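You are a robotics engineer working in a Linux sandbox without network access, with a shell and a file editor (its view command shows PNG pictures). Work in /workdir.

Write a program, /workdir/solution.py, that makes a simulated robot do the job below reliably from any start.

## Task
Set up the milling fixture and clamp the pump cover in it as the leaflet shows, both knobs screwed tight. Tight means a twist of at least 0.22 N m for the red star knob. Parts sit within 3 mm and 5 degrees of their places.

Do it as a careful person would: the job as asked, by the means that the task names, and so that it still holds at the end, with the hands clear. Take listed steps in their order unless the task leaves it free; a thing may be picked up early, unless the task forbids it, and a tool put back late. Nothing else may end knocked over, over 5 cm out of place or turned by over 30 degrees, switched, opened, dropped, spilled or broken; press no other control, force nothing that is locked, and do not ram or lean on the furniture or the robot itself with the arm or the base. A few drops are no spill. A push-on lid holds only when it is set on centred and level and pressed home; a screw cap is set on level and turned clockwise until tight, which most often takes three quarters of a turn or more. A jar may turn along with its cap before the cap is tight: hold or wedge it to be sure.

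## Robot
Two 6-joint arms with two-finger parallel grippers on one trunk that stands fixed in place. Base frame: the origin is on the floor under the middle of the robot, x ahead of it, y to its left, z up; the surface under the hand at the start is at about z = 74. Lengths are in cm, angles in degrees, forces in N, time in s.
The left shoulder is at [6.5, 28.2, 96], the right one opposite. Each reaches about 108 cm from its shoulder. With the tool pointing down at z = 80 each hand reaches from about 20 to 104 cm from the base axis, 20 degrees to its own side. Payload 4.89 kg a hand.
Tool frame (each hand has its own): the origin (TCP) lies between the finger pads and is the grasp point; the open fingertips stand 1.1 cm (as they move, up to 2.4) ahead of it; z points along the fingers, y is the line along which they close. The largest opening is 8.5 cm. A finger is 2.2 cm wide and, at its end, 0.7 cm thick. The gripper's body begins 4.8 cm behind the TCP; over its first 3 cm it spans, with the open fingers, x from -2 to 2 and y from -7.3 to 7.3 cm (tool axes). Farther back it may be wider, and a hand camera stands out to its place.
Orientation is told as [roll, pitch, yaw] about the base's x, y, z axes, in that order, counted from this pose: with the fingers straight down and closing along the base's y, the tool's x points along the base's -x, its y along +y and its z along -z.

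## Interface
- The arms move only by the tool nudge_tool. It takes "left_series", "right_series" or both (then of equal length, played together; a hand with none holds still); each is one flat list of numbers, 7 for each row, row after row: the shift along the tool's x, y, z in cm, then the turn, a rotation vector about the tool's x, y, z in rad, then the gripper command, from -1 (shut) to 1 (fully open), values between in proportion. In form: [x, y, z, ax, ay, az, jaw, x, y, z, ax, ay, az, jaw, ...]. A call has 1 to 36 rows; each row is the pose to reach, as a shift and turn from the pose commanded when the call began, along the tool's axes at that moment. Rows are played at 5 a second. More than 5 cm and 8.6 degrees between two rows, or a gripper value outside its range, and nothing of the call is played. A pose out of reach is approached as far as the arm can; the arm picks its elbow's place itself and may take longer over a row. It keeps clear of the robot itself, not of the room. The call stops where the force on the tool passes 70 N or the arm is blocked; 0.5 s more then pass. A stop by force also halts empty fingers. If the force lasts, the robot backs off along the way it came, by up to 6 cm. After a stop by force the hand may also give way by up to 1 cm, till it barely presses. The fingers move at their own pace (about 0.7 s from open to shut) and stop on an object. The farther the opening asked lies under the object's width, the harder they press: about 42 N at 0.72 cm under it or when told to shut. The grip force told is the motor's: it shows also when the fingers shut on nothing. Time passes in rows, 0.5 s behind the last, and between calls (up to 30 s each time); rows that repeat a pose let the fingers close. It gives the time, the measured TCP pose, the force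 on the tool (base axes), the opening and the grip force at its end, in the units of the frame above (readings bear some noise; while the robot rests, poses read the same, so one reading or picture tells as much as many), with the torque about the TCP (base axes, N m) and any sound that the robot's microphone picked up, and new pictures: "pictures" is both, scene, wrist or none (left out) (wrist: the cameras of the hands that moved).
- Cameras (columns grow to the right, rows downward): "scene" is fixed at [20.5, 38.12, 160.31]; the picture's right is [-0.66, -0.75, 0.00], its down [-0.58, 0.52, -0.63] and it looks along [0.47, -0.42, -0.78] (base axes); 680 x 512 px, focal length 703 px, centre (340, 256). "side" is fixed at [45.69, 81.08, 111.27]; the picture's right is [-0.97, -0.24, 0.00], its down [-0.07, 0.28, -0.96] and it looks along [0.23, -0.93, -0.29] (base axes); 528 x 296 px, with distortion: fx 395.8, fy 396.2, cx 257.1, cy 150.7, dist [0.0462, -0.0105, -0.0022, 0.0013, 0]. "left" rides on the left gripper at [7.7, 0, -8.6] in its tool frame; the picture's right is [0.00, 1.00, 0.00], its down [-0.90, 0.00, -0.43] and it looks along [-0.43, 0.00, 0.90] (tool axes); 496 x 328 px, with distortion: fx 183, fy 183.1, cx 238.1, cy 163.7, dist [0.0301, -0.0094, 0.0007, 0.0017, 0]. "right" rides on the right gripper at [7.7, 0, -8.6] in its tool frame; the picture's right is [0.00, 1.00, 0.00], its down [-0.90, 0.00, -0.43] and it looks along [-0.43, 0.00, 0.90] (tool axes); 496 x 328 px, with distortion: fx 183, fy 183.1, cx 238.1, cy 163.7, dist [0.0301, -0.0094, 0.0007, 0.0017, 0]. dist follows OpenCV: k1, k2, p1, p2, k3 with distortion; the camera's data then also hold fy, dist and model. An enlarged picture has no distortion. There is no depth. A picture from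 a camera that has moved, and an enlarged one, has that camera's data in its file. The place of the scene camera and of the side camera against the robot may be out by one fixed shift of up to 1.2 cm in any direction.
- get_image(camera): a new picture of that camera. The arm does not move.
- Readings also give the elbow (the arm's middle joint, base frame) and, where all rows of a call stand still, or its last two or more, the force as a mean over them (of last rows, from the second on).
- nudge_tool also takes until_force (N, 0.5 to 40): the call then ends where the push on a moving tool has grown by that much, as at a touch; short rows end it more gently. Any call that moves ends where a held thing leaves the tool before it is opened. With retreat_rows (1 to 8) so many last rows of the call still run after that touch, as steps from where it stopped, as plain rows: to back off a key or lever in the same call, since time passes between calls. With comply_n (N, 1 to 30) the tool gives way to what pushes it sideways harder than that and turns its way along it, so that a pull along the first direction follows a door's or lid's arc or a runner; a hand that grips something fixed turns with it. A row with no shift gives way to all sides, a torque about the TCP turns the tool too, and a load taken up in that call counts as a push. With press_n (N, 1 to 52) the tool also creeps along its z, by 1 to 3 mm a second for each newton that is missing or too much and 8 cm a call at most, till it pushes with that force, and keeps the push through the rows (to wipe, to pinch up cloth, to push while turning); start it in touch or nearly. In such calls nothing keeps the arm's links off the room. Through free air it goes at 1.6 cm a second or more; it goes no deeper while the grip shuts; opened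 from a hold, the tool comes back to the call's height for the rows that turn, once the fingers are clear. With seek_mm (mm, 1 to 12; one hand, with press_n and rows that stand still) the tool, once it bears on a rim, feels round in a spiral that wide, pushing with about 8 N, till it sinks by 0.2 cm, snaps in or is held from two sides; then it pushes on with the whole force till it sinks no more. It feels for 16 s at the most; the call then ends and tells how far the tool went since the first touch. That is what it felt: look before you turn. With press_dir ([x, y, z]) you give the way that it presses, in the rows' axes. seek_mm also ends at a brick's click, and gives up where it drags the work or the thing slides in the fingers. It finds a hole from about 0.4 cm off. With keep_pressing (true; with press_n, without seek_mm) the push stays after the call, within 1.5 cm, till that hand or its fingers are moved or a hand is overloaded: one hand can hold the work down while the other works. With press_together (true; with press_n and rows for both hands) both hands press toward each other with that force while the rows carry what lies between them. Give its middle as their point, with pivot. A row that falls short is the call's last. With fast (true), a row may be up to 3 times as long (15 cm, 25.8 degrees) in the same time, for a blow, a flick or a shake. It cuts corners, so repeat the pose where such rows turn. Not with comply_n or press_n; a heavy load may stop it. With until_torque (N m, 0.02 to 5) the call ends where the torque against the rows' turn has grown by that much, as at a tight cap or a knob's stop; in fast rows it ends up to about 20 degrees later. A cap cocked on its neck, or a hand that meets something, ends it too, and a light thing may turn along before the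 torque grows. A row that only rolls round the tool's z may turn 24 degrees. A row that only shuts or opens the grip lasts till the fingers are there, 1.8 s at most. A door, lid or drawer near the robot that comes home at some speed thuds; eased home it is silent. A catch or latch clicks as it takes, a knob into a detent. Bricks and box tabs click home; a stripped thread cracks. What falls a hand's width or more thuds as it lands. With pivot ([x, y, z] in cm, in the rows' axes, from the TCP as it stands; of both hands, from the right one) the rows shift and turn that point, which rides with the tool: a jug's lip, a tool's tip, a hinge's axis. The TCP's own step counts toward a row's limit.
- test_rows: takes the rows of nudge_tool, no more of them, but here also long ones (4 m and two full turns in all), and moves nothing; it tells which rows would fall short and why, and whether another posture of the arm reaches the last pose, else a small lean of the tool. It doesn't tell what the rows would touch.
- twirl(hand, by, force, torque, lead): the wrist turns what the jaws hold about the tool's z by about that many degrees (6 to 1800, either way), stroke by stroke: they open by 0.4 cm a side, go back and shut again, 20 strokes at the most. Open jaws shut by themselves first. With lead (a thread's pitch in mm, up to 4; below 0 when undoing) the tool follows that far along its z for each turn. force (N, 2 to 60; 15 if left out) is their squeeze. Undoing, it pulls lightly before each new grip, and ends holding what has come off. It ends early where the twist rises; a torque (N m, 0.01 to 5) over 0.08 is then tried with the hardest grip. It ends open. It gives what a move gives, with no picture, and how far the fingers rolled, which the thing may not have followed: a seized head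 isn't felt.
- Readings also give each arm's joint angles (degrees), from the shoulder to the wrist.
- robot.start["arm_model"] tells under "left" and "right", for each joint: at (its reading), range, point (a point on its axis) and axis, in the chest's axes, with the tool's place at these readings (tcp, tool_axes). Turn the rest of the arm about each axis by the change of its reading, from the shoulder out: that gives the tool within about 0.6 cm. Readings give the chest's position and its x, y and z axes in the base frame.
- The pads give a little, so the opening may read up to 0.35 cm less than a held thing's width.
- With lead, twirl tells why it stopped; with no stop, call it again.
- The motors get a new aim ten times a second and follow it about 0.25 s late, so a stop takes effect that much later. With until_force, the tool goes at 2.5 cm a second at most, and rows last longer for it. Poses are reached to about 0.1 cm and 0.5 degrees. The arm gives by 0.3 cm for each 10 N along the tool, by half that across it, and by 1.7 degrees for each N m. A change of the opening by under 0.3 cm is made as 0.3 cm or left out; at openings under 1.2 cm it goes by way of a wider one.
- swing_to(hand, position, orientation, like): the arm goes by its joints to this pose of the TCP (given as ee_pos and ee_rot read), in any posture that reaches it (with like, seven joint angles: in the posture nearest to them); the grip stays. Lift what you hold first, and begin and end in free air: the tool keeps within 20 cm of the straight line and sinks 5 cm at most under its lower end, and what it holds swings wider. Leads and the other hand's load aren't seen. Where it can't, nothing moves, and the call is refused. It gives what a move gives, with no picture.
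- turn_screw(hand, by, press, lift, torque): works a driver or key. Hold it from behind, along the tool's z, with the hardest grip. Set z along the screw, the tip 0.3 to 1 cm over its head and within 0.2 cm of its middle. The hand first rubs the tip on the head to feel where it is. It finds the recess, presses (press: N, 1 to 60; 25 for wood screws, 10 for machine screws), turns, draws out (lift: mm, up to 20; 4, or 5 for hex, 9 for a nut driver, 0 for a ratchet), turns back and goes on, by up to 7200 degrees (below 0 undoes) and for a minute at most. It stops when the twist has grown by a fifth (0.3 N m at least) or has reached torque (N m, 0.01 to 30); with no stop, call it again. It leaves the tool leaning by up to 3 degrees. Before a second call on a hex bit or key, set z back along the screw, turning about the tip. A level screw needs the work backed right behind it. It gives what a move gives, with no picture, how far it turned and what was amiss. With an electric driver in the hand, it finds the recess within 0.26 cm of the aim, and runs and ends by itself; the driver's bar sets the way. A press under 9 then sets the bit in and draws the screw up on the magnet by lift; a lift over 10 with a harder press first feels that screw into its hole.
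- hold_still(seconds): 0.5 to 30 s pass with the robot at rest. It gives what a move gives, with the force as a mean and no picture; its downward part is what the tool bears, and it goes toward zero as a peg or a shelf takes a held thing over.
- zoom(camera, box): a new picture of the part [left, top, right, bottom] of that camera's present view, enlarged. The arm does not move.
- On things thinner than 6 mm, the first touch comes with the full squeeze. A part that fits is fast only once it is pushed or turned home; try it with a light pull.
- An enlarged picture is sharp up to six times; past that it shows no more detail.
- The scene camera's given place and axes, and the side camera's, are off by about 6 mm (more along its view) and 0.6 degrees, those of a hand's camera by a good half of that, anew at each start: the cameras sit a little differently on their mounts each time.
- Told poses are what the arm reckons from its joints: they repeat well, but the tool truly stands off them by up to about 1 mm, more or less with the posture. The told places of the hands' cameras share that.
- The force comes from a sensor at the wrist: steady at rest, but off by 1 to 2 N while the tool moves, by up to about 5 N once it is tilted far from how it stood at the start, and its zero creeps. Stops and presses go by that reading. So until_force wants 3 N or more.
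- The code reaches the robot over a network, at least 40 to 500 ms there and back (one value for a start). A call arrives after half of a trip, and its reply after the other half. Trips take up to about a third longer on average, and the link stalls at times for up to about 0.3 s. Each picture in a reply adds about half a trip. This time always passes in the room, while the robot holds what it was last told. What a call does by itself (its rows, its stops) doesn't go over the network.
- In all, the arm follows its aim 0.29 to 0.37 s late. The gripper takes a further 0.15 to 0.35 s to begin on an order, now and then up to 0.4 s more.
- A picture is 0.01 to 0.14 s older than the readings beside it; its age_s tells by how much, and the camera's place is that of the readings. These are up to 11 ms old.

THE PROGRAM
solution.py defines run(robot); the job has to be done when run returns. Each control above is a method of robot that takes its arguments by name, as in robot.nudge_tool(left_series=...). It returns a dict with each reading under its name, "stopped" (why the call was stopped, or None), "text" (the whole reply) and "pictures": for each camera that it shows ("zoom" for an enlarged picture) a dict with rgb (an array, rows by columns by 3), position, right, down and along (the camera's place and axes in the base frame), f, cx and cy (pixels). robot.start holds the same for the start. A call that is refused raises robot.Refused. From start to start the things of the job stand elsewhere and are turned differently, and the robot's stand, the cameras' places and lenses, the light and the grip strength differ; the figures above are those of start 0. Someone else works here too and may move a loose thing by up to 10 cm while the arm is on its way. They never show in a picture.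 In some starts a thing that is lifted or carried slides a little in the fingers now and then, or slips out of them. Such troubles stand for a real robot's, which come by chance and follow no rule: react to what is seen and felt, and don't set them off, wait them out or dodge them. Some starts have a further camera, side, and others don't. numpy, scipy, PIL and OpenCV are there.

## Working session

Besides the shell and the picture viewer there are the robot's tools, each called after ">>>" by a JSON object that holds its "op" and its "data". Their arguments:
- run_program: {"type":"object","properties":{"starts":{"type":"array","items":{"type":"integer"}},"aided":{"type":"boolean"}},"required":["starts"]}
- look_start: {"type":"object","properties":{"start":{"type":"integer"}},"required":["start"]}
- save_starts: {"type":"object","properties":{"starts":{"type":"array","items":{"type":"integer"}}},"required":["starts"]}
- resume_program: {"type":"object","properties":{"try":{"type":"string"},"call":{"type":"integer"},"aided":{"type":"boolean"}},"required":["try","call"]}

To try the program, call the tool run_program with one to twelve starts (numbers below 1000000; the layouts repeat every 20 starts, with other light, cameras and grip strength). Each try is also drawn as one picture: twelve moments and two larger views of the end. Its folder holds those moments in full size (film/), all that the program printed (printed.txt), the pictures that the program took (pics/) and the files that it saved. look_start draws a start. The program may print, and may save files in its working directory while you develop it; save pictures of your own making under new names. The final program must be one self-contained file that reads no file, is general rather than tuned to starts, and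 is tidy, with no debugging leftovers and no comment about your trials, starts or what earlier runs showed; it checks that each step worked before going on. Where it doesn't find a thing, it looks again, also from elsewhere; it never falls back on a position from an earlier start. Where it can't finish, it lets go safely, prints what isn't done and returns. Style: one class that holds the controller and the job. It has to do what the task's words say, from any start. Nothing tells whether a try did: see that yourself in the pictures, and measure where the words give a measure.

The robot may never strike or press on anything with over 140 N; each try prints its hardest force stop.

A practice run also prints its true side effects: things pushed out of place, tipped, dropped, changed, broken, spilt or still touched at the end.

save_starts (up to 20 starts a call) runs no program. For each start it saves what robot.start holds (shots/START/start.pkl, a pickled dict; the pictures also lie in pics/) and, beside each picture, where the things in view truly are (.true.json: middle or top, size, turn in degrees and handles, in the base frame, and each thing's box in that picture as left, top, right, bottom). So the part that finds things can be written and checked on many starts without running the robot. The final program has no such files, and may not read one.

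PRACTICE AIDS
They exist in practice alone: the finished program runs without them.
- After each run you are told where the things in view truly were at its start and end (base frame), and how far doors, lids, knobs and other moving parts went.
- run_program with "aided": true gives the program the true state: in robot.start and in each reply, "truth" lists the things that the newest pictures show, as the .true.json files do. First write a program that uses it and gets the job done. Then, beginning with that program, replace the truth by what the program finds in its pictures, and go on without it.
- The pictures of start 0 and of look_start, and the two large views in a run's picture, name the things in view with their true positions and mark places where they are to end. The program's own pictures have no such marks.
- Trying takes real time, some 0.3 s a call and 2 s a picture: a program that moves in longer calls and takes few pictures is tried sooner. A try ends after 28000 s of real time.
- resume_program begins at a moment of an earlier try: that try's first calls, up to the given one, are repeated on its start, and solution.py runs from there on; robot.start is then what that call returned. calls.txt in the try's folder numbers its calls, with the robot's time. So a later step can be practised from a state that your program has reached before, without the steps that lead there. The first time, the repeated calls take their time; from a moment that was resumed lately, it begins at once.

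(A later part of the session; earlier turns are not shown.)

```bash
cd /workdir && sed -n 1,420p src/f_job.py
```

```text
# ---------------------------------------------------------------- the controller and the job

class FixtureJob:
    """Works through the leaflet with one hand at a time. A try that goes wrong raises RuntimeError."""

    TRIES = 20
    TIGHT = 0.42
    PITCH = 0.125

    def __init__(self, robot):
        self.robot, self.state = robot, robot.start
        pictures = robot.start["pictures"]
        self.lens = {hand: pictures[hand] for hand in HANDS}
        self.hue = {hand: table_hue(pictures[hand]["rgb"]) for hand in HANDS}
        self.mounts = {hand: [inverse(self.tool(hand)) @ self.told_camera(pictures[hand])] for hand in HANDS}
        self.mount_error = {hand: np.eye(4) for hand in HANDS}
        self.aim = {hand: self.tool(hand) for hand in HANDS}
        self.readings = {hand: 1 for hand in HANDS}
        self.opening = {hand: 8.5 for hand in HANDS}
        self.hand = "left"
        self.held = None
        self.last_seen = None
        self.table = 74.0
        self.plates = {}
        self.green = np.zeros(MAP_SIZE, bool)
        self.ground = np.full(MAP_SIZE, self.table, np.float32)
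        self.clutter = np.zeros(MAP_SIZE, bool)
        self.loose = []
        self.fitted = {}
        self.misses = []

    # ------------------------------------------------------------ moving

    @property
    def plate(self):
        """The plate's pose as the working arm reckons it."""
        return self.plates.get(self.hand, next(iter(self.plates.values())))

    def reading(self, name):
        return np.array(self.state[f"{self.hand}_{name}"], float)

    def width(self):
        return float(self.reading("gripper_width"))

    def tool(self, hand=None):
        hand = hand or self.hand
        return tool_pose(self.state[f"{hand}_ee_pos"], self.state[f"{hand}_ee_rot"])

    def series(self, poses):
        """The poses as rows for the working hand."""
        rows, before = [], np.zeros(3)
        for pose in poses:
            change = inverse(self.aim[self.hand]) @ pose
            vector = Rotation.from_matrix(change[:3, :3]).as_rotvec()
            before = min(vector, vector - 2 * np.pi * unit(vector), key=lambda v: np.linalg.norm(v - before))
            rows += [*change[:3, 3], *before, self.opening[self.hand] / 4.25 - 1]
        return {f"{self.hand}_series": [float(value) for value in rows]}

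    def play(self, poses, settle=2, **stops):
        """Go through the poses; tells whether one of the stops ended the move."""
        poses = [*poses, *[poses[-1]] * settle]
        for first in range(0, len(poses), 36):
            rows = poses[first:first + 36]
            self.state = self.robot.nudge_tool(**self.series(rows), **stops)
            stopped = self.state["stopped"]
            miss = self.follow_aim(rows[-1], bool(stopped) or "press_n" in stops)
            if self.held and ("left the tool" in (stopped or "") or self.width() < self.held.width - 0.6):
                lost, self.held, self.last_seen = self.held.kind, None, self.tool()[:3, 3]
                raise RuntimeError(f"the {lost.name} slipped out of the fingers")
            if not stops and (stopped or miss > 1.5):
                raise RuntimeError(f"the {self.hand} arm did not get through: {stopped}")
            if stopped:
                return True
        return False

    def follow_aim(self, goal, touched):
        """Keep track of the commanded pose, which rows count from; tells how far the tool is from the goal."""
        hand, reached = self.hand, self.tool()
        offset = np.r_[reached[:3, 3] - goal[:3, 3], Rotation.from_matrix((reached @ inverse(goal))[:3, :3]).as_rotvec()]
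        if touched or np.linalg.norm(offset[:3]) > 0.15 or np.linalg.norm(offset[3:]) > 0.015:
            self.aim[hand], self.readings[hand] = reached, 0 if touched else 1
        elif np.abs(goal - self.aim[hand]).max() > 0.3:
            self.readings[hand] = min(self.readings[hand] + 1, 6)
            self.aim[hand] = twisted(goal, offset / self.readings[hand], goal[:3, 3])
        else:
            self.aim[hand] = goal
        return np.linalg.norm(offset[:3])

    def move(self, goal, stride=4.0, **more):
        return self.play(line_of(self.hand, self.aim[self.hand], drawn_in(self.hand, goal), stride), **more)

    def rise(self, by, stride=2.0, **more):
        return self.move(shift(0, 0, by) @ self.aim[self.hand], stride, **more)

    def fingers(self, opening):
        self.opening[self.hand] = opening
        self.play([self.aim[self.hand]], settle=1)

    def route(self, goal, room):
        """A way to the goal: straight up, across with the hand and its load clear of everything, and down."""
        start = self.aim[self.hand]
        opening, stride = (self.held.width, 2.0) if self.held else (self.opening[self.hand], 3.0)
        across = [drawn_in(self.hand, pose) for pose in (start, *line_of(self.hand, start, goal, stride))]
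        levels = []
        for pose in across:
            points = arm_points(self.hand, pose, opening)
            if self.held:
                points = np.r_[points, apply(pose @ self.held.hold, self.held.kind.points)]
            below = np.maximum(room[GAPS[-1]][cells(points)], self.table + 4)
            levels.append(pose[2, 3] + max((below + 1.3 - points[:, 2]).max(), 0))
        levels = maximum_filter1d(levels, 5)
        levels = np.minimum(np.maximum.accumulate(levels), np.maximum.accumulate(levels[::-1])[::-1])
        corners = [drawn_in(self.hand, shift(0, 0, level - pose[2, 3]) @ pose) for level, pose in zip(levels, across)]
        corners = [start, corners[0], *corners, corners[-1], across[-1]]
        return [pose for a, b in zip(corners, corners[1:]) for pose in line_of(self.hand, a, b, 3.6)]

    def reaches(self, tool, spare=0.0):
        """Whether the hand can come down to this pose from above."""
        above = shift(0, 0, 8) @ tool
        if overreach(self.hand, above) > -spare:
            return False
        way = [drawn_in(self.hand, pose) for pose in line_of(self.hand, self.aim[self.hand], above, 10)[::-6]]
        return "fall short" not in self.robot.test_rows(**self.series([*way[::-1], tool]))["text"]

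    def travel(self, goal):
        self.play(self.route(goal, self.room()))

    def park(self):
        self.opening[self.hand] = 8.5
        self.travel(tool_pose((min(self.plate[0, 3] - 12, 50), 46 * HANDS[self.hand], self.table + 30), (0, 0, 0)))

    def use(self, hand):
        if hand != self.hand:
            self.park()
            self.hand = hand

    # ------------------------------------------------------------ seeing

    @staticmethod
    def told_camera(picture):
        return frame(np.stack([picture["right"], picture["down"], picture["along"]], 1), picture["position"])

    def mount(self):
        """The told pose of the working hand's camera in the tool's frame, as the mean of all readings."""
        poses = np.array(self.mounts[self.hand])
        return frame(Rotation.from_matrix(poses[:, :3, :3]).mean().as_matrix(), poses[:, :3, 3].mean(0))

    def fixed_things(self):
        if not self.plates:
            return []
        return [(FIXTURE, self.plate), *[(done.kind, self.plate @ done.seat) for done in self.fitted.values()]]

    def room(self, without=None):
        """Height maps of all that is known, each widened by one of GAPS."""
        things = self.fixed_things() + [(seen.kind, seen.pose) for seen in self.loose if seen is not without]
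        heights = height_map(np.maximum(self.ground, self.table + 3 * self.clutter, dtype=np.float32), things)
        return {gap: widened(heights, gap) for gap in GAPS}

    def look(self, point=None, span=None):
        """A view from the working hand: all of it, or so many cm from top to bottom round a point."""
        hand, lens = self.hand, self.lens[self.hand]
        size = np.array(lens["rgb"].shape[1::-1])
        box = (0, 0, *size)
        if point is not None:
            local = apply(inverse(self.tool() @ self.mount() @ self.mount_error[hand]), point)
            half = size / 2 * np.clip(span * lens["f"] / local[2] / size[1], 1 / 5, 1)
            middle = np.clip(lens["f"] * local[:2] / local[2] + (lens["cx"], lens["cy"]), half, size - half)
            box = (*middle - half, *middle + half)
        return self.view_of(self.robot.zoom(camera=hand, box=[int(round(edge)) for edge in box])["pictures"]["zoom"])

    def view_of(self, picture):
        hand, rgb, told = self.hand, picture["rgb"], self.told_camera(picture)
        self.hue[hand] = table_hue(rgb, self.hue[hand])
        self.mounts[hand].append(inverse(self.tool()) @ told)
        view = SimpleNamespace(image=np.sqrt(rgb.astype(np.float32) / 255 + 0.02), f=picture["f"],
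                               centre=np.array([picture["cx"], picture["cy"]]), camera=told @ self.mount_error[hand],
                               tool=told @ inverse(self.mount()), colours=colour_maps(rgb, self.hue[hand]))
        boxes = [*finger_boxes(self.width()), HAND_BOXES[0]]
        gripper = [apply(view.tool, block(*box).reshape(-1, 3)) for box in boxes]
        view.fingers = grown(paint(view, gripper), view.f / (100 if hand in self.plates else 25))
        view.blockers = [ConvexHull(corners).equations for corners in gripper[:6]]
        view.open = {colour: ~view.fingers for colour in view.colours}
        view.lines, view.backdrop = ~view.fingers, np.zeros_like(view.fingers)
        if hand in self.plates:
            self.rule_out_fixture(view)
        return view

    def rule_out_fixture(self, view):
        """Mark where the fixture and its fitted parts show colours that are no sign of a loose part."""
        view.blockers += [ConvexHull(apply(pose, corners) - (0, 0, 0.1)).equations for kind, pose in self.fixed_things()
                          if kind.period == 360 for corners in kind.solids[:4]]
        margin = 0.3 * scale_at(view, self.plate[:3, 3])
        view.backdrop = grown(silhouette(view, FIXTURE, self.plate), margin)
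        view.open["grey"] &= ~view.backdrop
        view.open["black"] &= ~view.backdrop | grown(silhouette(view, PLATE, self.plate), -margin)
        view.open["red"] &= ~grown(paint(view, [apply(self.plate, STRIPE)]), margin)
        for kind, pose in self.fixed_things()[1:]:
            covered = grown(silhouette(view, kind, pose), margin)
            view.backdrop |= covered
            for colour in (kind.colour, "grey", "black"):
                view.open[colour] &= ~covered

    @staticmethod
    def rule_out(view, seen):
        covered = grown(silhouette(view, seen.kind, seen.pose), 0.3 * scale_at(view, seen.middle))
        view.backdrop |= covered
        for colour in ("grey",) if seen.kind.radius > 5 else view.open:
            view.open[colour] &= ~covered

    def platforms(self):
        """The loose things that are wide enough for a part to land on."""
        return [(seen.kind, seen.pose) for seen in self.loose if seen.kind.radius > 5]

    def levels_at(self, view, pixel):
        """The heights of the surfaces that a thing seen at this pixel may rest on."""
        heights = height_map(np.full(MAP_SIZE, self.table, np.float32), self.fixed_things() + self.platforms())
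        below = {z: float(heights[cells(on_level(view, pixel, z))]) for z in self.table + np.arange(1, 10, 0.5)}
        return sorted({level for z, level in below.items() if 0 < z - level < 1.6})

    def identify(self, view, patch):
        """What a patch of the picture is: a sighting, or None. In a glare the washer looks white."""
        pixel = np.argwhere(patch).mean(0)[::-1]
        area = patch.sum() / scale_at(view, on_level(view, pixel, self.table + 2)) ** 2
        shown = {colour for colour, layer in view.colours.items() if layer[patch].mean() > 0.25}
        found = []
        for kind in KINDS:
            if kind.area[0] < area < kind.area[1] and (kind.colour in shown or kind is WASHER and "grey" in shown):
                for level in [self.table] if kind is STAND else self.levels_at(view, pixel):
                    seen = self.leaning(view, recognise(view, kind, pixel, level, 1.2 + 0.25 * math.sqrt(area)))
                    if outline(view, kind, seen.pose).share > 0.6:
                        found.append(seen)
            if found and best_of(found).quality > 0.8:
                break
        return best_of(found) if found else None

    def leaning(self, view, seen):
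        """The same thing with its tilt and height set free, if that suits clearly better."""
        if not 0.35 < seen.quality < 0.75:
            return seen
        ray, found = unit(seen.middle - view.camera[:3, 3]), []
        for farther in (0, 1.2, -1.2):
            pose = refine(view, seen.kind, shift(*ray * farther) @ seen.pose, LOOSE, 0.5)
            pose = refine(view, seen.kind, pose, LOOSE, 0.2)
            if apply(pose, seen.kind.corners)[:, 2].min() > self.table - 0.5:
                found.append(sighting(view, seen.kind, pose))
        return max((free for free in found if free.quality > seen.quality + 0.06), default=seen,
                   key=lambda free: free.quality)

    def scan(self, view):
        """Bring the list of loose things up to date with what the view shows."""
        known, doubtful = [], []
        for seen in self.loose:
            if outline(view, seen.kind, seen.pose).share < 0.85:
                (doubtful if seen.kind is LUMP else known).append(seen)
            elif seen.kind is not LUMP:
                again = sighting(view, seen.kind, refine(view, seen.kind, seen.pose, FLAT))
                if again.quality > 0.68:
                    known.append(again)
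                elif view.colours["green"][silhouette(view, seen.kind, seen.pose)].mean() < 0.8:
                    doubtful.append(seen)
        for seen in known:
            self.rule_out(view, seen)
        self.loose = known
        for seen in sorted(doubtful + self.new_things(view), key=lambda seen: -seen.quality):
            if all(np.linalg.norm((apply(other.pose, other.kind.points) - seen.middle)[:, :2], axis=1).min() > 1.3
                   for other in self.loose):
                self.loose.append(seen)

    def new_things(self, view):
        """Add the things that explain the view's coloured patches to the list; returns the patches left, as lumps."""
        scale = scale_at(view, on_level(view, np.array(view.fingers.shape[::-1]) / 2, self.table))
        border = grown(view.fingers, 2)
        border[[0, -1]] = border[:, [0, -1]] = True
        smooth = np.linalg.norm(edge_field(view.image), axis=2) < 0.5
        whole = np.ones_like(smooth)
        tried, left = [], []
        for colours, mask, least in ((["grey"], whole, 20), (["red"], whole, 0.7), (["blue"], whole, 0.7),
                                     (["yellow"], whole, 0.7), (["grey", "black"], whole, 0.7),
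                                     (["black"], whole, 0.7), (["grey"], whole, 0.7), (["grey"], smooth, 0.7)):
            while True:
                shown = mask & np.any([(view.colours[c] > 0.5) & view.open[c] for c in colours], axis=0)
                patch = largest_patch(grown(grown(shown, -0.15 * scale), 0.15 * scale))
                if patch.sum() < least * scale ** 2:
                    break
                around = grown(patch, 0.6 * scale) & ~grown(patch, 0.2 * scale)
                on_table = ((view.colours["green"] > 0.5) | view.backdrop)[around].mean() > 0.3
                fresh = all((patch & other).sum() < 0.8 * (patch | other).sum() for other in tried)
                tried.append(patch)
                seen = self.identify(view, patch) if fresh and on_table and not border[patch].any() else None
                if seen and seen.quality > 0.58:
                    self.loose.append(seen)
                    self.rule_out(view, seen)
                    if silhouette(view, seen.kind, seen.pose)[patch].mean() > 0.1:
                        continue
                elif seen and seen.kind.radius < 5:
                    left.append((shift(*seen.middle[:2], self.table), around))
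                mask = mask & ~patch
        return [SimpleNamespace(kind=LUMP, pose=pose, quality=0, middle=apply(pose, LUMP.centre))
                for pose, around in left if not view.backdrop[around].any()]

    def note_table(self, view):
        self.green |= mapped(view, (view.colours["green"] > 0.7) & ~view.fingers, self.table)

    def note_clutter(self, view, spot):
        """Mark what shows round the spot besides the table and the known things."""
        margin = 0.3 * scale_at(view, spot)
        strange = grown(grown((view.colours["green"] < 0.2) & ~view.backdrop & ~view.fingers, -margin), margin)
        self.clutter = mapped(view, strange, self.table + 1) & (np.linalg.norm(MAP_GRID - spot[:2], axis=2) < 10)

    def map_ground(self):
        """Take all that covers a wide stretch of table behind the fixture for a slope like the leaflet's."""
        covered = grown(grown(~self.green[::5, ::5], -5), 5)
        covered[:int(self.plate[0, 3] + 10 - MAP_CORNER[0])] = False
        rise = np.zeros(covered.shape, np.float32)
        for row in range(1, len(rise)):
            rise[row] = covered[row] * np.minimum(maximum_filter1d(rise[row - 1], 3) + 1.5, 28)
        self.ground = self.table + np.kron(rise, np.ones((5, 5), np.float32))

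    # ------------------------------------------------------------ getting to know the room

    def find_fixture(self):
        """Find the plate from high up, then each camera's error and each arm's reckoning of the plate."""
        height, plate, overviews = self.table + 34, None, []
        for self.hand in HANDS:
            self.rise(max(height - self.tool()[2, 3], 0), settle=0)
        for x in (58, 46, 70):
            for self.hand, side in HANDS.items():
                self.move(tool_pose((x, 26 * side, height), (0, 0, 0)))
            for self.hand in HANDS:
                overviews.append(self.look())
                plate = stripe_in(overviews[-1], self.table + PLATE_HEIGHT) if plate is None else plate
            if plate is not None:
                break
        else:
            raise RuntimeError("the fixture is not in sight")
        for self.hand, side in HANDS.items():
            self.move(tool_pose((min(plate[0, 3] - 12, 50), 46 * side, self.table + 30), (0, 0, 0)), settle=0)
        for self.hand in HANDS:
            plate = self.calibrate(plate)
            self.table = plate[2, 3] - PLATE_HEIGHT
            self.ground[:] = self.table
            self.park()
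        self.last_seen = plate[:3, 3]
        for view in overviews:
            self.note_table(view)

    def calibrate(self, plate):
        """Look at the plate from several sides, for the camera's error and the plate's pose."""
        views = []
        for x, y, z, yaw, pitch in ((0, -3, 14, 90, 0), (-8, 0, 12, 180, 0), (7, 0, 12, 180, 0), (0, 0, 14, 90, 22),
                                    (8, 0, 12, 0, 0), (-7, 0, 12, 0, 0), (0, -6, 13, 90, -20)):
            self.move(plate @ tool_pose((x, y, z), (0, pitch, yaw)))
            view = self.look(apply(plate, (x / 2, 0, 0)), 20)
            seen = plate_in(view, plate, 3)
            if support(view, PLATE, seen.pose) > 0.8:
                views.append((view, seen.pose))
        if len(views) < 4:
            raise RuntimeError(f"the {self.hand} camera does not show the plate clearly")
        self.mount_error[self.hand], self.plates[self.hand], misfit = fit_camera(views, plate)
        if misfit > 0.8:
            raise RuntimeError(f"the {self.hand} camera's views of the plate do not agree")
        return self.plate

    def survey(self, yaw=0, height=30):
        """Look over the whole table, each hand on its side."""
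        for hand in sorted(HANDS, key=lambda hand: hand != self.hand):
            self.use(hand)
            self.opening[hand] = 8.5
            for x, y in ((0, 28), (-14, 42), (12, 38), (14, 13), (-14, 13)):
                spot = np.array([self.plate[0, 3] + x, y * HANDS[hand], self.table])
                self.travel(tool_pose(spot + (0, 0, height), (0, 0, yaw * HANDS[hand])))
                view = self.look(spot, 1.3 * height)
                self.note_table(view)
                self.scan(view)
        self.map_ground()

    def look_over(self, point):
        """Hover over a point, with the hand of its side, and scan its surroundings."""
        self.use("left" if point[1] > 0 else "right")
        self.opening[self.hand] = 8.5
        spot = np.array([point[0], point[1], self.table])
        self.travel(tool_pose(spot + (0, 0, 19), (0, 0, 0)))
        view = self.look(spot, 27)
        self.scan(view)
        self.note_clutter(view, spot)
        return view

    # ------------------------------------------------------------ finding a part

    def sightings(self, kind):
        return [seen for seen in self.loose if seen.kind is kind]

    def comb(self, kind):
        """Look for a part by its edges alone, on the fixture and the other things that may have its colour."""
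        for platform, pose in [(FIXTURE, self.plate), *self.platforms()]:
            view = self.look_over(pose[:3, 3])
            known = self.fixed_things() + [(seen.kind, seen.pose) for seen in self.loose if seen.kind is not LUMP]
            edges = np.concatenate([outline(view, *thing).pixels for thing in [(PLATE, self.plate), *known]])
            view.lines &= ~paint_dots(view, edges, 0.25 * scale_at(view, pose[:3, 3]))
            stride = max(5.0, kind.radius)
            rows = [np.linspace(-half, half, 2 * math.ceil(2 * half / stride) + 1)[1::2]
                    for half in platform.corners.max(0)[:2]]
            pixels = project(view, apply(pose, [(x, y, 1.5) for x, y in itertools.product(*rows)]))
            found = [recognise(view, kind, pixel, level, 0.7 * stride)
                     for pixel in pixels for level in self.levels_at(view, pixel)]
            for seen in sorted(found, key=lambda seen: -seen.quality)[:5]:
                seen = self.leaning(view, seen)
                twins = [apply(place, kind.centre) for other, place in known if other is kind]
                if seen.quality > 0.62 and all(np.linalg.norm(seen.middle - twin) > 1.6 for twin in twins):
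                    self.loose.append(seen)
                    return

    def search(self, kind, wanted, near):
        """Look about, ever more widely, till so many parts of this kind are known."""
        def lumps():
            for lump in sorted(self.sightings(LUMP), key=lambda lump: np.linalg.norm(lump.middle - near))[:4]:
                if np.linalg.norm(lump.middle - near) < 25:
                    yield functools.partial(self.look_over, lump.middle)

        for look in itertools.chain([lambda: self.look_over(near)], lumps(), [lambda: self.comb(kind), self.survey],
```

```bash
cd /workdir && sed -n 421,830p src/f_job.py
```

```text
                                    lumps(), [lambda: self.survey(70, 24), lambda: self.survey(-70, 24)]):
            if len(self.sightings(kind)) >= wanted:
                return
            look()

    def inspect(self, seen):
        """A close look at a loose thing from where the hand is; returns its new sighting, or None."""
        self.loose = [other for other in self.loose if other is not seen]
        view = self.look(seen.middle, 2 * seen.kind.radius + 4)
        for other in self.loose:
            self.rule_out(view, other)
        pixel = project(view, seen.middle)
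        found = [sighting(view, seen.kind, refine(view, seen.kind, seen.pose, FLAT))]
        found += [recognise(view, seen.kind, pixel, level, 1.5) for level in self.levels_at(view, pixel)]
        best = self.leaning(view, best_of(found))
        if best.quality < 0.55:
            return None
        self.loose.append(best)
        return best

    def locate(self, todo):
        """Find the part to take next for this step, and leave the hand over it."""
        kind, seat = todo.kind, (self.plate @ todo.seat)[:3, 3]
        wanted = sum(later.kind is kind for later in self.pending())

        def order(seen):
            on_fixture = (np.abs(apply(inverse(self.plate), seen.middle)[:2]) < (17, 9)).all()
            return np.linalg.norm(seen.middle - seat) - 100 * on_fixture - 60 * min(seen.quality, 0.7)

        self.search(kind, wanted, self.last_seen)
        if not self.sightings(kind):
            raise RuntimeError(f"no {kind.name} is in sight")
        self.last_seen = min(self.sightings(kind), key=order).middle
        self.look_over(self.last_seen)
        near = [seen for seen in self.sightings(kind) if np.linalg.norm(seen.middle - self.last_seen) < 6]
        seen = self.inspect(min(near, key=order)) if near else None
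        if seen is None:
            raise RuntimeError(f"the {kind.name} is no longer where it was")
        return seen

    # ------------------------------------------------------------ taking a part

    def is_overhung(self, seen):
        """Whether the part reaches under the fitted cover or a fitted strap, which it would lift along."""
        points = apply(shift(0, 0, 0.3) @ seen.pose, seen.kind.points)
        return any(behind(kind.planes[0], apply(inverse(pose), points), np.array([0, 0, 1000])).any()
                   for kind, pose in self.fixed_things()[1:] if kind.period == 360)

    def has_missed(self, tool):
        """Whether a grip much like this one has already gone wrong."""
        return any(np.linalg.norm(tool[:3, 3] - miss[:3, 3]) < 1 and abs(tool[:3, 1] @ miss[:3, 1]) > 0.9
                   for miss in self.misses)

    def is_clear(self, room, tool, opening):
        """The room that the hand has in this pose; 0 where it has none, or where the arm cannot take it."""
        if lean_of(tool) > STEEPEST + 1 or wrist_turn(self.hand, tool) > 155 or overreach(self.hand, tool) > -1:
            return 0
        return 0 if self.has_missed(tool) else clearance(room, arm_points(self.hand, tool, opening))

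    def choose_grip(self, seen, to_move=True):
        """The best grip that is clear of the room and within the arm's reach, or None."""
        room = self.room(without=seen)
        choices = [(fitting_grips, 1.0), (turning_grips, 1.0), *[(moving_grips, 1.0), (moving_grips, 0.5)] * to_move]
        for maker, spare in [] if self.is_overhung(seen) else choices:
            found, tried = [], []
            for grip in maker(seen.kind, seen.pose):
                grip.tool, grip.opening = seen.pose @ inverse(grip.hold), grip.width + spare
                gap, lean = self.is_clear(room, grip.tool, grip.opening), lean_of(grip.tool)
                if gap:
                    grip.cost += 0.3 / gap * (1 + lean / 30) + wrist_turn(self.hand, grip.tool) / 300 + lean / 100
                    found.append(grip)
            for grip in sorted(found, key=lambda grip: grip.cost):
                if len(tried) < 8 and all(np.abs(grip.tool - tool)[:3, :3].max() > 0.2 for tool in tried):
                    tried.append(grip.tool)
                    if self.reaches(grip.tool):
                        return grip
        return None

    def take(self, seen, grip):
        """Come down over a loose part, make sure that it is still there, and grip it."""
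        kind = seen.kind
        self.opening[self.hand] = grip.opening
        lowest = apply(grip.tool, gripper_points(round(grip.width, 1)))[:, 2].min()
        self.travel(shift(0, 0, apply(seen.pose, kind.corners)[:, 2].max() + 1.5 - lowest) @ grip.tool)
        view = self.look(seen.middle, 2 * kind.radius + 2)
        now = self.leaning(view, sighting(view, kind, refine(view, kind, seen.pose, FLAT, 0.5)))
        tool = now.pose @ inverse(grip.hold)
        self.loose = [other for other in self.loose if other is not seen] + [now]
        if now.quality < 0.55 or (np.abs(tool - grip.tool) > (0.3, 0.3, 0.3, 0.9)).any():
            raise RuntimeError(f"the {kind.name} is not as it was seen before")
        tool[2, 3] = max(tool[2, 3], grip.tool[2, 3])
        self.misses.append(tool)
        over = shift(0, 0, self.aim[self.hand][2, 3] - 0.5 - tool[2, 3]) @ tool
        way = line_of(self.hand, self.aim[self.hand], over, 0.4) + line_of(self.hand, over, tool, 0.45)
        if self.play(way, settle=1, until_force=7) and self.tool()[2, 3] > tool[2, 3] + 0.25:
            raise RuntimeError(f"the fingers met something on their way to the {kind.name}")
        self.fingers(0)
        if abs(self.width() - grip.width + 0.05) > 0.4:
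            raise RuntimeError(f"the fingers did not get hold of the {kind.name}")
        grip.hold, self.held, self.misses = inverse(self.tool()) @ now.pose, grip, []
        self.loose.pop()

    def drag(self, seen):
        """Press the shut fingertips on a part that cannot be gripped, and draw it into the open."""
        room, points = self.room(without=seen), apply(seen.pose, seen.kind.points)
        level, inland = points[:, 2].min() + 0.5, unit(self.work_spot() - seen.middle)
        crowded = widened(room[GAPS[-1]], 1)

        def hindrance(way):
            inside = [room[GAPS[0]][cells(points + way * share)] > np.maximum(points[:, 2], level)
                      for share in (0.25, 0.5, 0.75, 1)]
            beside = crowded[cells(points + way)] > level
            return 4 * np.mean(inside) + np.mean(beside) - 0.02 * way @ inland

        tools = pressing_poses(seen.kind, seen.pose)
        for way, tool in itertools.product(sorted(circle(2.5, 0, count=16), key=hindrance)[:5], tools):
            if all(self.is_clear(room, shift(*way * share) @ tool, 0) for share in (0, 0.5, 1)) and self.reaches(tool):
                break
        else:
            raise RuntimeError(f"the hands cannot get at the {seen.kind.name}")
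        self.opening[self.hand] = 0
        self.travel(shift(0, 0, 1.5) @ tool)
        self.move(shift(0, 0, -0.5) @ tool, 0.15, settle=0, until_force=3.5)
        self.move(shift(*way) @ self.aim[self.hand], 0.2, settle=0, press_n=5, until_force=18)
        self.rise(4)
        self.misses.append(tool)
        self.last_seen = seen.middle + way

    def held_pose(self):
        return self.tool() @ self.held.hold

    def check_hold(self):
        """See where the part sits in the fingers now, as it may have slid; tells whether it is plain to see."""
        kind, hold = self.held.kind, self.held.hold
        view = self.look(apply(self.held_pose(), kind.centre), 2 * kind.radius + 2.2)
        found = []
        for sunk in (0, 0.3, 0.6, 0.9, 1.2, 1.5):
            pose = refine(view, kind, shift(0, 0, -sunk) @ view.tool @ hold, (0.15, 0.06, 0.3, 0.3, 2, 1), 0.25,
                          view.tool[:3, :3])
            found.append((support(view, kind, pose) - 0.02 * sunk, pose))
        fit, pose = max(found, key=lambda pair: pair[0])
        if fit > 0.5:
            self.held.hold = inverse(view.tool) @ pose
        return fit > 0.5

    # ------------------------------------------------------------ setting a part down on the table

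    def work_spot(self):
        """A place on the table beside the fixture, easy to reach and far from the table's edge."""
        return np.array([min(self.plate[0, 3] - 3, 64), 28 * HANDS[self.hand], self.table])

    def free_spots(self):
        """Places on bare table with room to spare: near ones, and those near the work spot, first."""
        inland = grown(grown(self.green[::5, ::5], 4), -12)
        crowded = widened(self.room()[GAPS[-1]], self.held.kind.radius + 1.5)
        spots = [np.array([x, y * HANDS[self.hand], self.table]) for x in range(30, 96, 3) for y in range(-9, 49, 3)]
        spots = [spot for spot in spots
                 if inland[tuple(np.array(cells(spot)) // 5)] and crowded[cells(spot)] < self.table + 0.1]
        here, best = self.tool()[:3, 3], self.work_spot()
        return sorted(spots, key=lambda spot: np.linalg.norm(spot - here) + np.sum(((spot - best) / (3, 6, 1)) ** 2))

    def put_down_pose(self):
        """A pose for setting the held part down where it can be taken anew."""
        room, laid, kind = self.room(), laid_down(self.held), self.held.kind
        tools = (shift(*spot) @ turn("z", bearing(self.hand, spot) + yaw) @ laid
                 for spot in self.free_spots() for yaw in (0, 60, -60, 120, -120, 150, -150))
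        clear = (tool for tool in tools
                 if clearance(room, arm_points(self.hand, tool, self.held.width + 1)) == GAPS[-1])
        second_best = None
        for tool in itertools.islice(clear, 40):
            if self.reaches(tool, spare=4):
                second_best = tool if second_best is None else second_best
                if self.choose_grip(SimpleNamespace(kind=kind, pose=tool @ self.held.hold), to_move=False):
                    return tool
        if second_best is None:
            raise RuntimeError(f"there is no free place for the {kind.name}")
        return second_best

    def set_down(self):
        kind, laid, tool = self.held.kind, laid_down(self.held), self.put_down_pose()
        self.travel(shift(0, 0, 2.5) @ tool)
        if self.check_hold():
            tool = tool @ inverse(laid) @ laid_down(self.held)
            self.move(shift(0, 0, 0.8) @ tool, 0.5, settle=1)
        self.move(shift(0, 0, -0.1) @ tool, 0.1, settle=0, until_force=3.5)
        self.last_seen = apply(self.held_pose(), kind.centre)
        self.loose.append(SimpleNamespace(kind=kind, pose=self.held_pose(), quality=0.7, middle=self.last_seen))
        self.let_go(kind)

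    def let_go(self, kind):
        self.held = None
        self.fingers(min(self.width() + 1, 8.5))
        self.rise(2 * kind.radius if kind.period < 360 else 4)

    # ------------------------------------------------------------ fitting a part

    def seat(self, todo):
        return self.plate @ todo.seat

    def tool_at(self, todo, yaw):
        """The tool's pose that has the held part on its seat; a round part is turned to suit the tool's yaw."""
        tool = self.seat(todo) @ inverse(self.held.hold)
        if todo.kind.period < 360:
            tool = self.seat(todo) @ turn("z", yaw - yaw_of(tool @ DOWN)) @ inverse(self.held.hold)
        return tool

    def height_over_seat(self, todo):
        return self.held_pose()[2, 3] - self.seat(todo)[2, 3]

    def working_yaw(self, todo):
        """A yaw that has the fingers close across the row of holes; for a knob, with room to turn it."""
        middle, now = bearing(self.hand, self.seat(todo)[:3, 3]), tool_angles(self.hand, self.tool())[2]
        yaws = [middle + wrap(yaw_of(self.plate) + flip - middle) for flip in (0, 180)]
        return max(yaws) if todo.kind is KNOB else min(yaws, key=lambda yaw: abs(yaw - now))

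    def bring(self, todo):
        """Carry the part to just over its place and line it up; returns the tool's pose that would seat it."""
        yaw, above = self.working_yaw(todo), shift(0, 0, todo.lead_in + 0.8)
        self.travel(shift(0, 0, 1.4) @ above @ self.tool_at(todo, yaw))
        if not self.check_hold():
            raise RuntimeError(f"the {todo.kind.name} sits badly in the fingers")
        tool = self.tool_at(todo, yaw)
        self.move(above @ tool, 0.6)
        return tool

    def insert(self, todo):
        """Lower the part onto its seat, feeling for the way in if it catches."""
        for _ in range(3):
            self.move(shift(0, 0, -0.12) @ self.bring(todo), 0.2, settle=0, until_force=6)
            for help_in in ({}, {"press_n": 13}, {"press_n": 13, "seek_mm": 3}):
                if help_in:
                    self.play([self.aim[self.hand]], settle=11, **help_in)
                if self.height_over_seat(todo) > 0.25:
                    self.check_hold()
                if self.height_over_seat(todo) <= 0.25:
                    return
            self.rise(2)
        raise RuntimeError(f"the {todo.name} does not go in")

    def on_seat(self, todo, risen=0.0):
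        """A sighting of the part on its seat, or at most so far above it, from where the hand is; else None."""
        kind, seat = todo.kind, self.seat(todo)
        view = self.look(apply(seat, kind.centre), 2 * kind.radius + 3)
        guesses = [shift(0, 0, z) @ seat @ turn("z", spin) for z in np.arange(0, risen + 0.1, 0.4)
                   for spin in (range(0, 72, 12) if kind is KNOB else (0,))]
        pose = max((refine(view, kind, guess, (0.15, 0.15, 0.15, 1, 1, 5), 0.25) for guess in guesses),
                   key=lambda pose: support(view, kind, pose))
        off = inverse(seat) @ pose
        good = (support(view, kind, pose) > 0.5 and math.hypot(*off[:2, 3]) < 0.3 and -0.3 < off[2, 3] < risen + 0.3
                and tilt_of(off) < 4 and (kind.period < 360 or abs(yaw_of(off)) < 4))
        return sighting(view, kind, pose) if good else None

    def revisit(self, todo):
        """Go back over the seat, to see whether the part has ended up on it."""
        self.opening[self.hand] = 8.5
        self.travel(tool_pose(self.seat(todo)[:3, 3] + (0, 0, todo.kind.height + 5), (0, 0, self.working_yaw(todo))))
        return self.on_seat(todo, todo.lead_in if todo.kind is KNOB else 0)

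    def roll(self, by, lead=0.0, **stops):
        """Turn the tool about its z, clockwise from above, sinking by the lead with each full turn."""
        angles = np.linspace(0, by, max(math.ceil(abs(by) / 23.5), 1) + 1)[1:]
        return self.play([self.aim[self.hand] @ turn("z", angle) @ shift(0, 0, lead * angle / 360) for angle in angles],
                         settle=0, **stops)

    def thread_takes(self):
        """Turn the held knob on its stud under a light push; a light pull then tells whether the thread took."""
        start, axis = self.aim[self.hand], (self.aim[self.hand] @ self.held.hold)[:3, 3]
        room = tool_angles(self.hand, start)[2] - bearing(self.hand, axis) + 160
        self.play([twisted(start, np.radians([0, 0, 0, 0, 0, -angle]), axis)
                   for angle in np.arange(8, min(room, 217), 8)], settle=0, press_n=6)
        return self.rise(1.8, 0.1, settle=0, until_force=12)

    def start_thread(self, todo):
        """Set the knob on its stud, unless it is there already, and get its thread to take."""
        if np.linalg.norm((self.held_pose() - self.seat(todo))[:2, 3]) < 0.5 and self.thread_takes():
            return
        for _ in range(3):
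            self.move(shift(0, 0, 0.4) @ self.bring(todo), 0.15, settle=0, until_force=4)
            if self.thread_takes():
                return
        raise RuntimeError(f"the thread of the {todo.name} does not take")

    def regrip(self, todo, ahead):
        """Open the fingers round the knob and roll back by half lobes, till the wrist can turn so far ahead."""
        self.fingers(KNOB.width + 1.2)
        place, yaw = self.seat(todo)[:3, 3], tool_angles(self.hand, self.aim[self.hand])[2]
        back = 36 * max(math.ceil((bearing(self.hand, place) + ahead - 160 - yaw) / 36), 0)
        self.roll(-back)
        height = KNOB.grip[1] - KNOB.inset + fingertip(KNOB.width) + 0.3
        self.move(tool_pose(place + (0, 0, height), (0, 0, yaw + back)), settle=0)

    def screw_down(self, todo):
        """Spin the knob down with a light grip, stroke by stroke, then tighten it with a hard one."""
        self.held = None
        for _ in range(14):
            self.regrip(todo, 288)
            self.fingers(KNOB.width - 0.35)
            if self.roll(288, self.PITCH, until_torque=0.12):
                break
        else:
            raise RuntimeError(f"the {todo.name} does not come down")
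        for _ in range(4):
            self.regrip(todo, 125)
            idle = self.reading("ft_torque")[2]
            self.fingers(0)
            for _ in range(25):
                self.roll(5)
                if self.reading("ft_torque")[2] - idle > self.TIGHT:
                    return
        raise RuntimeError(f"the {todo.name} does not get tight")

    # ------------------------------------------------------------ the job

    def pending(self):
        return [todo for todo in LEAFLET if todo.name not in self.fitted]

    def square_straps(self):
        """A falling part may swing a strap that is not clamped yet; the fingers set it straight by its heel."""
        for strap, washer, knob in (LEAFLET[-6::2], LEAFLET[-5::2]):
            if strap.name not in self.fitted or knob.name in self.fitted or self.revisit(strap):
                continue
            heel = tool_pose(apply(self.seat(strap), (2.5, 0, 0.5 + fingertip(STRAP.width))),
                             (0, 0, self.working_yaw(strap)))
            self.opening[self.hand] = 7
            self.travel(shift(0, 0, 3) @ heel)
            if not self.move(heel, 0.3, until_force=5):
                self.fingers(STRAP.width - 0.3)
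            self.let_go(STRAP)
            if not self.revisit(strap):
                del self.fitted[strap.name]
                self.fitted.pop(washer.name, None)

    def recover(self, todo):
        """After a try that did not fit its part: empty the hand, and see whether the part is on its seat anyway."""
        if self.held:
            self.set_down()
        self.fingers(min(self.width() + 1.2, 8.5))
        self.rise(max(self.table + 16 - self.tool()[2, 3], 0))
        if np.linalg.norm((self.last_seen - self.plate[:3, 3])[:2]) < 24:
            self.square_straps()
        return self.revisit(todo) if np.linalg.norm((self.last_seen - self.seat(todo)[:3, 3])[:2]) < 3 else None

    def attempt(self, todo, seen):
        """One try at a step; tells whether the part is fitted, or has only been stood up or moved."""
        grip = self.choose_grip(seen)
        if grip is None and abs(seen.middle[1]) < 25:
            self.use(next(hand for hand in HANDS if hand != self.hand))
            grip = self.choose_grip(seen)
        if grip is None:
            self.drag(self.locate(todo))
            return False
        self.take(seen, grip)
        if grip.purpose != "fit":
            self.set_down()
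            return False
        self.last_seen = self.seat(todo)[:3, 3]
        if todo.kind is KNOB:
            self.start_thread(todo)
            self.screw_down(todo)
        else:
            self.insert(todo)
        self.let_go(todo.kind)
        if not self.on_seat(todo):
            raise RuntimeError(f"the {todo.name} is not on its seat")
        return True

    def work(self):
        """Do the steps in their order, each till its part is seen on its seat."""
        tries, done = collections.Counter(), True
        while self.pending():
            todo = self.pending()[0]
            tries[todo.name] += 1
            if tries[todo.name] > self.TRIES:
                raise RuntimeError(f"the {todo.name} could not be fitted")
            try:
                seen = None if done else self.recover(todo)
                if todo is self.pending()[0]:
                    done = bool(seen and todo.kind is not KNOB) or self.attempt(todo, seen or self.locate(todo))
            except RuntimeError as trouble:
                print(f"Trying again: {trouble}.")
                done = False
            if done:
                self.fitted[todo.name] = todo

    def stand_clear(self):
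        """Let go of whatever is held, once it rests on something, and take both hands away."""
        if self.held:
            self.rise(self.table - self.tool()[2, 3], 0.4, until_force=5)
            self.let_go(self.held.kind)
        for self.hand in sorted(HANDS, key=lambda hand: hand != self.hand):
            self.rise(max(self.table + 20 - self.tool()[2, 3], 0), settle=0)
            self.move(tool_pose((62, 30 * HANDS[self.hand], self.table + 34), (0, 0, 0)))

    def run(self):
        try:
            self.find_fixture()
            self.survey()
            self.work()
        except (RuntimeError, self.robot.Refused) as trouble:
            print(f"Stopped: {trouble}.")
            print("Not done:", ", ".join(todo.name for todo in self.pending()))
        with contextlib.suppress(RuntimeError, self.robot.Refused):
            self.stand_clear()


def run(robot):
    FixtureJob(robot).run()
```

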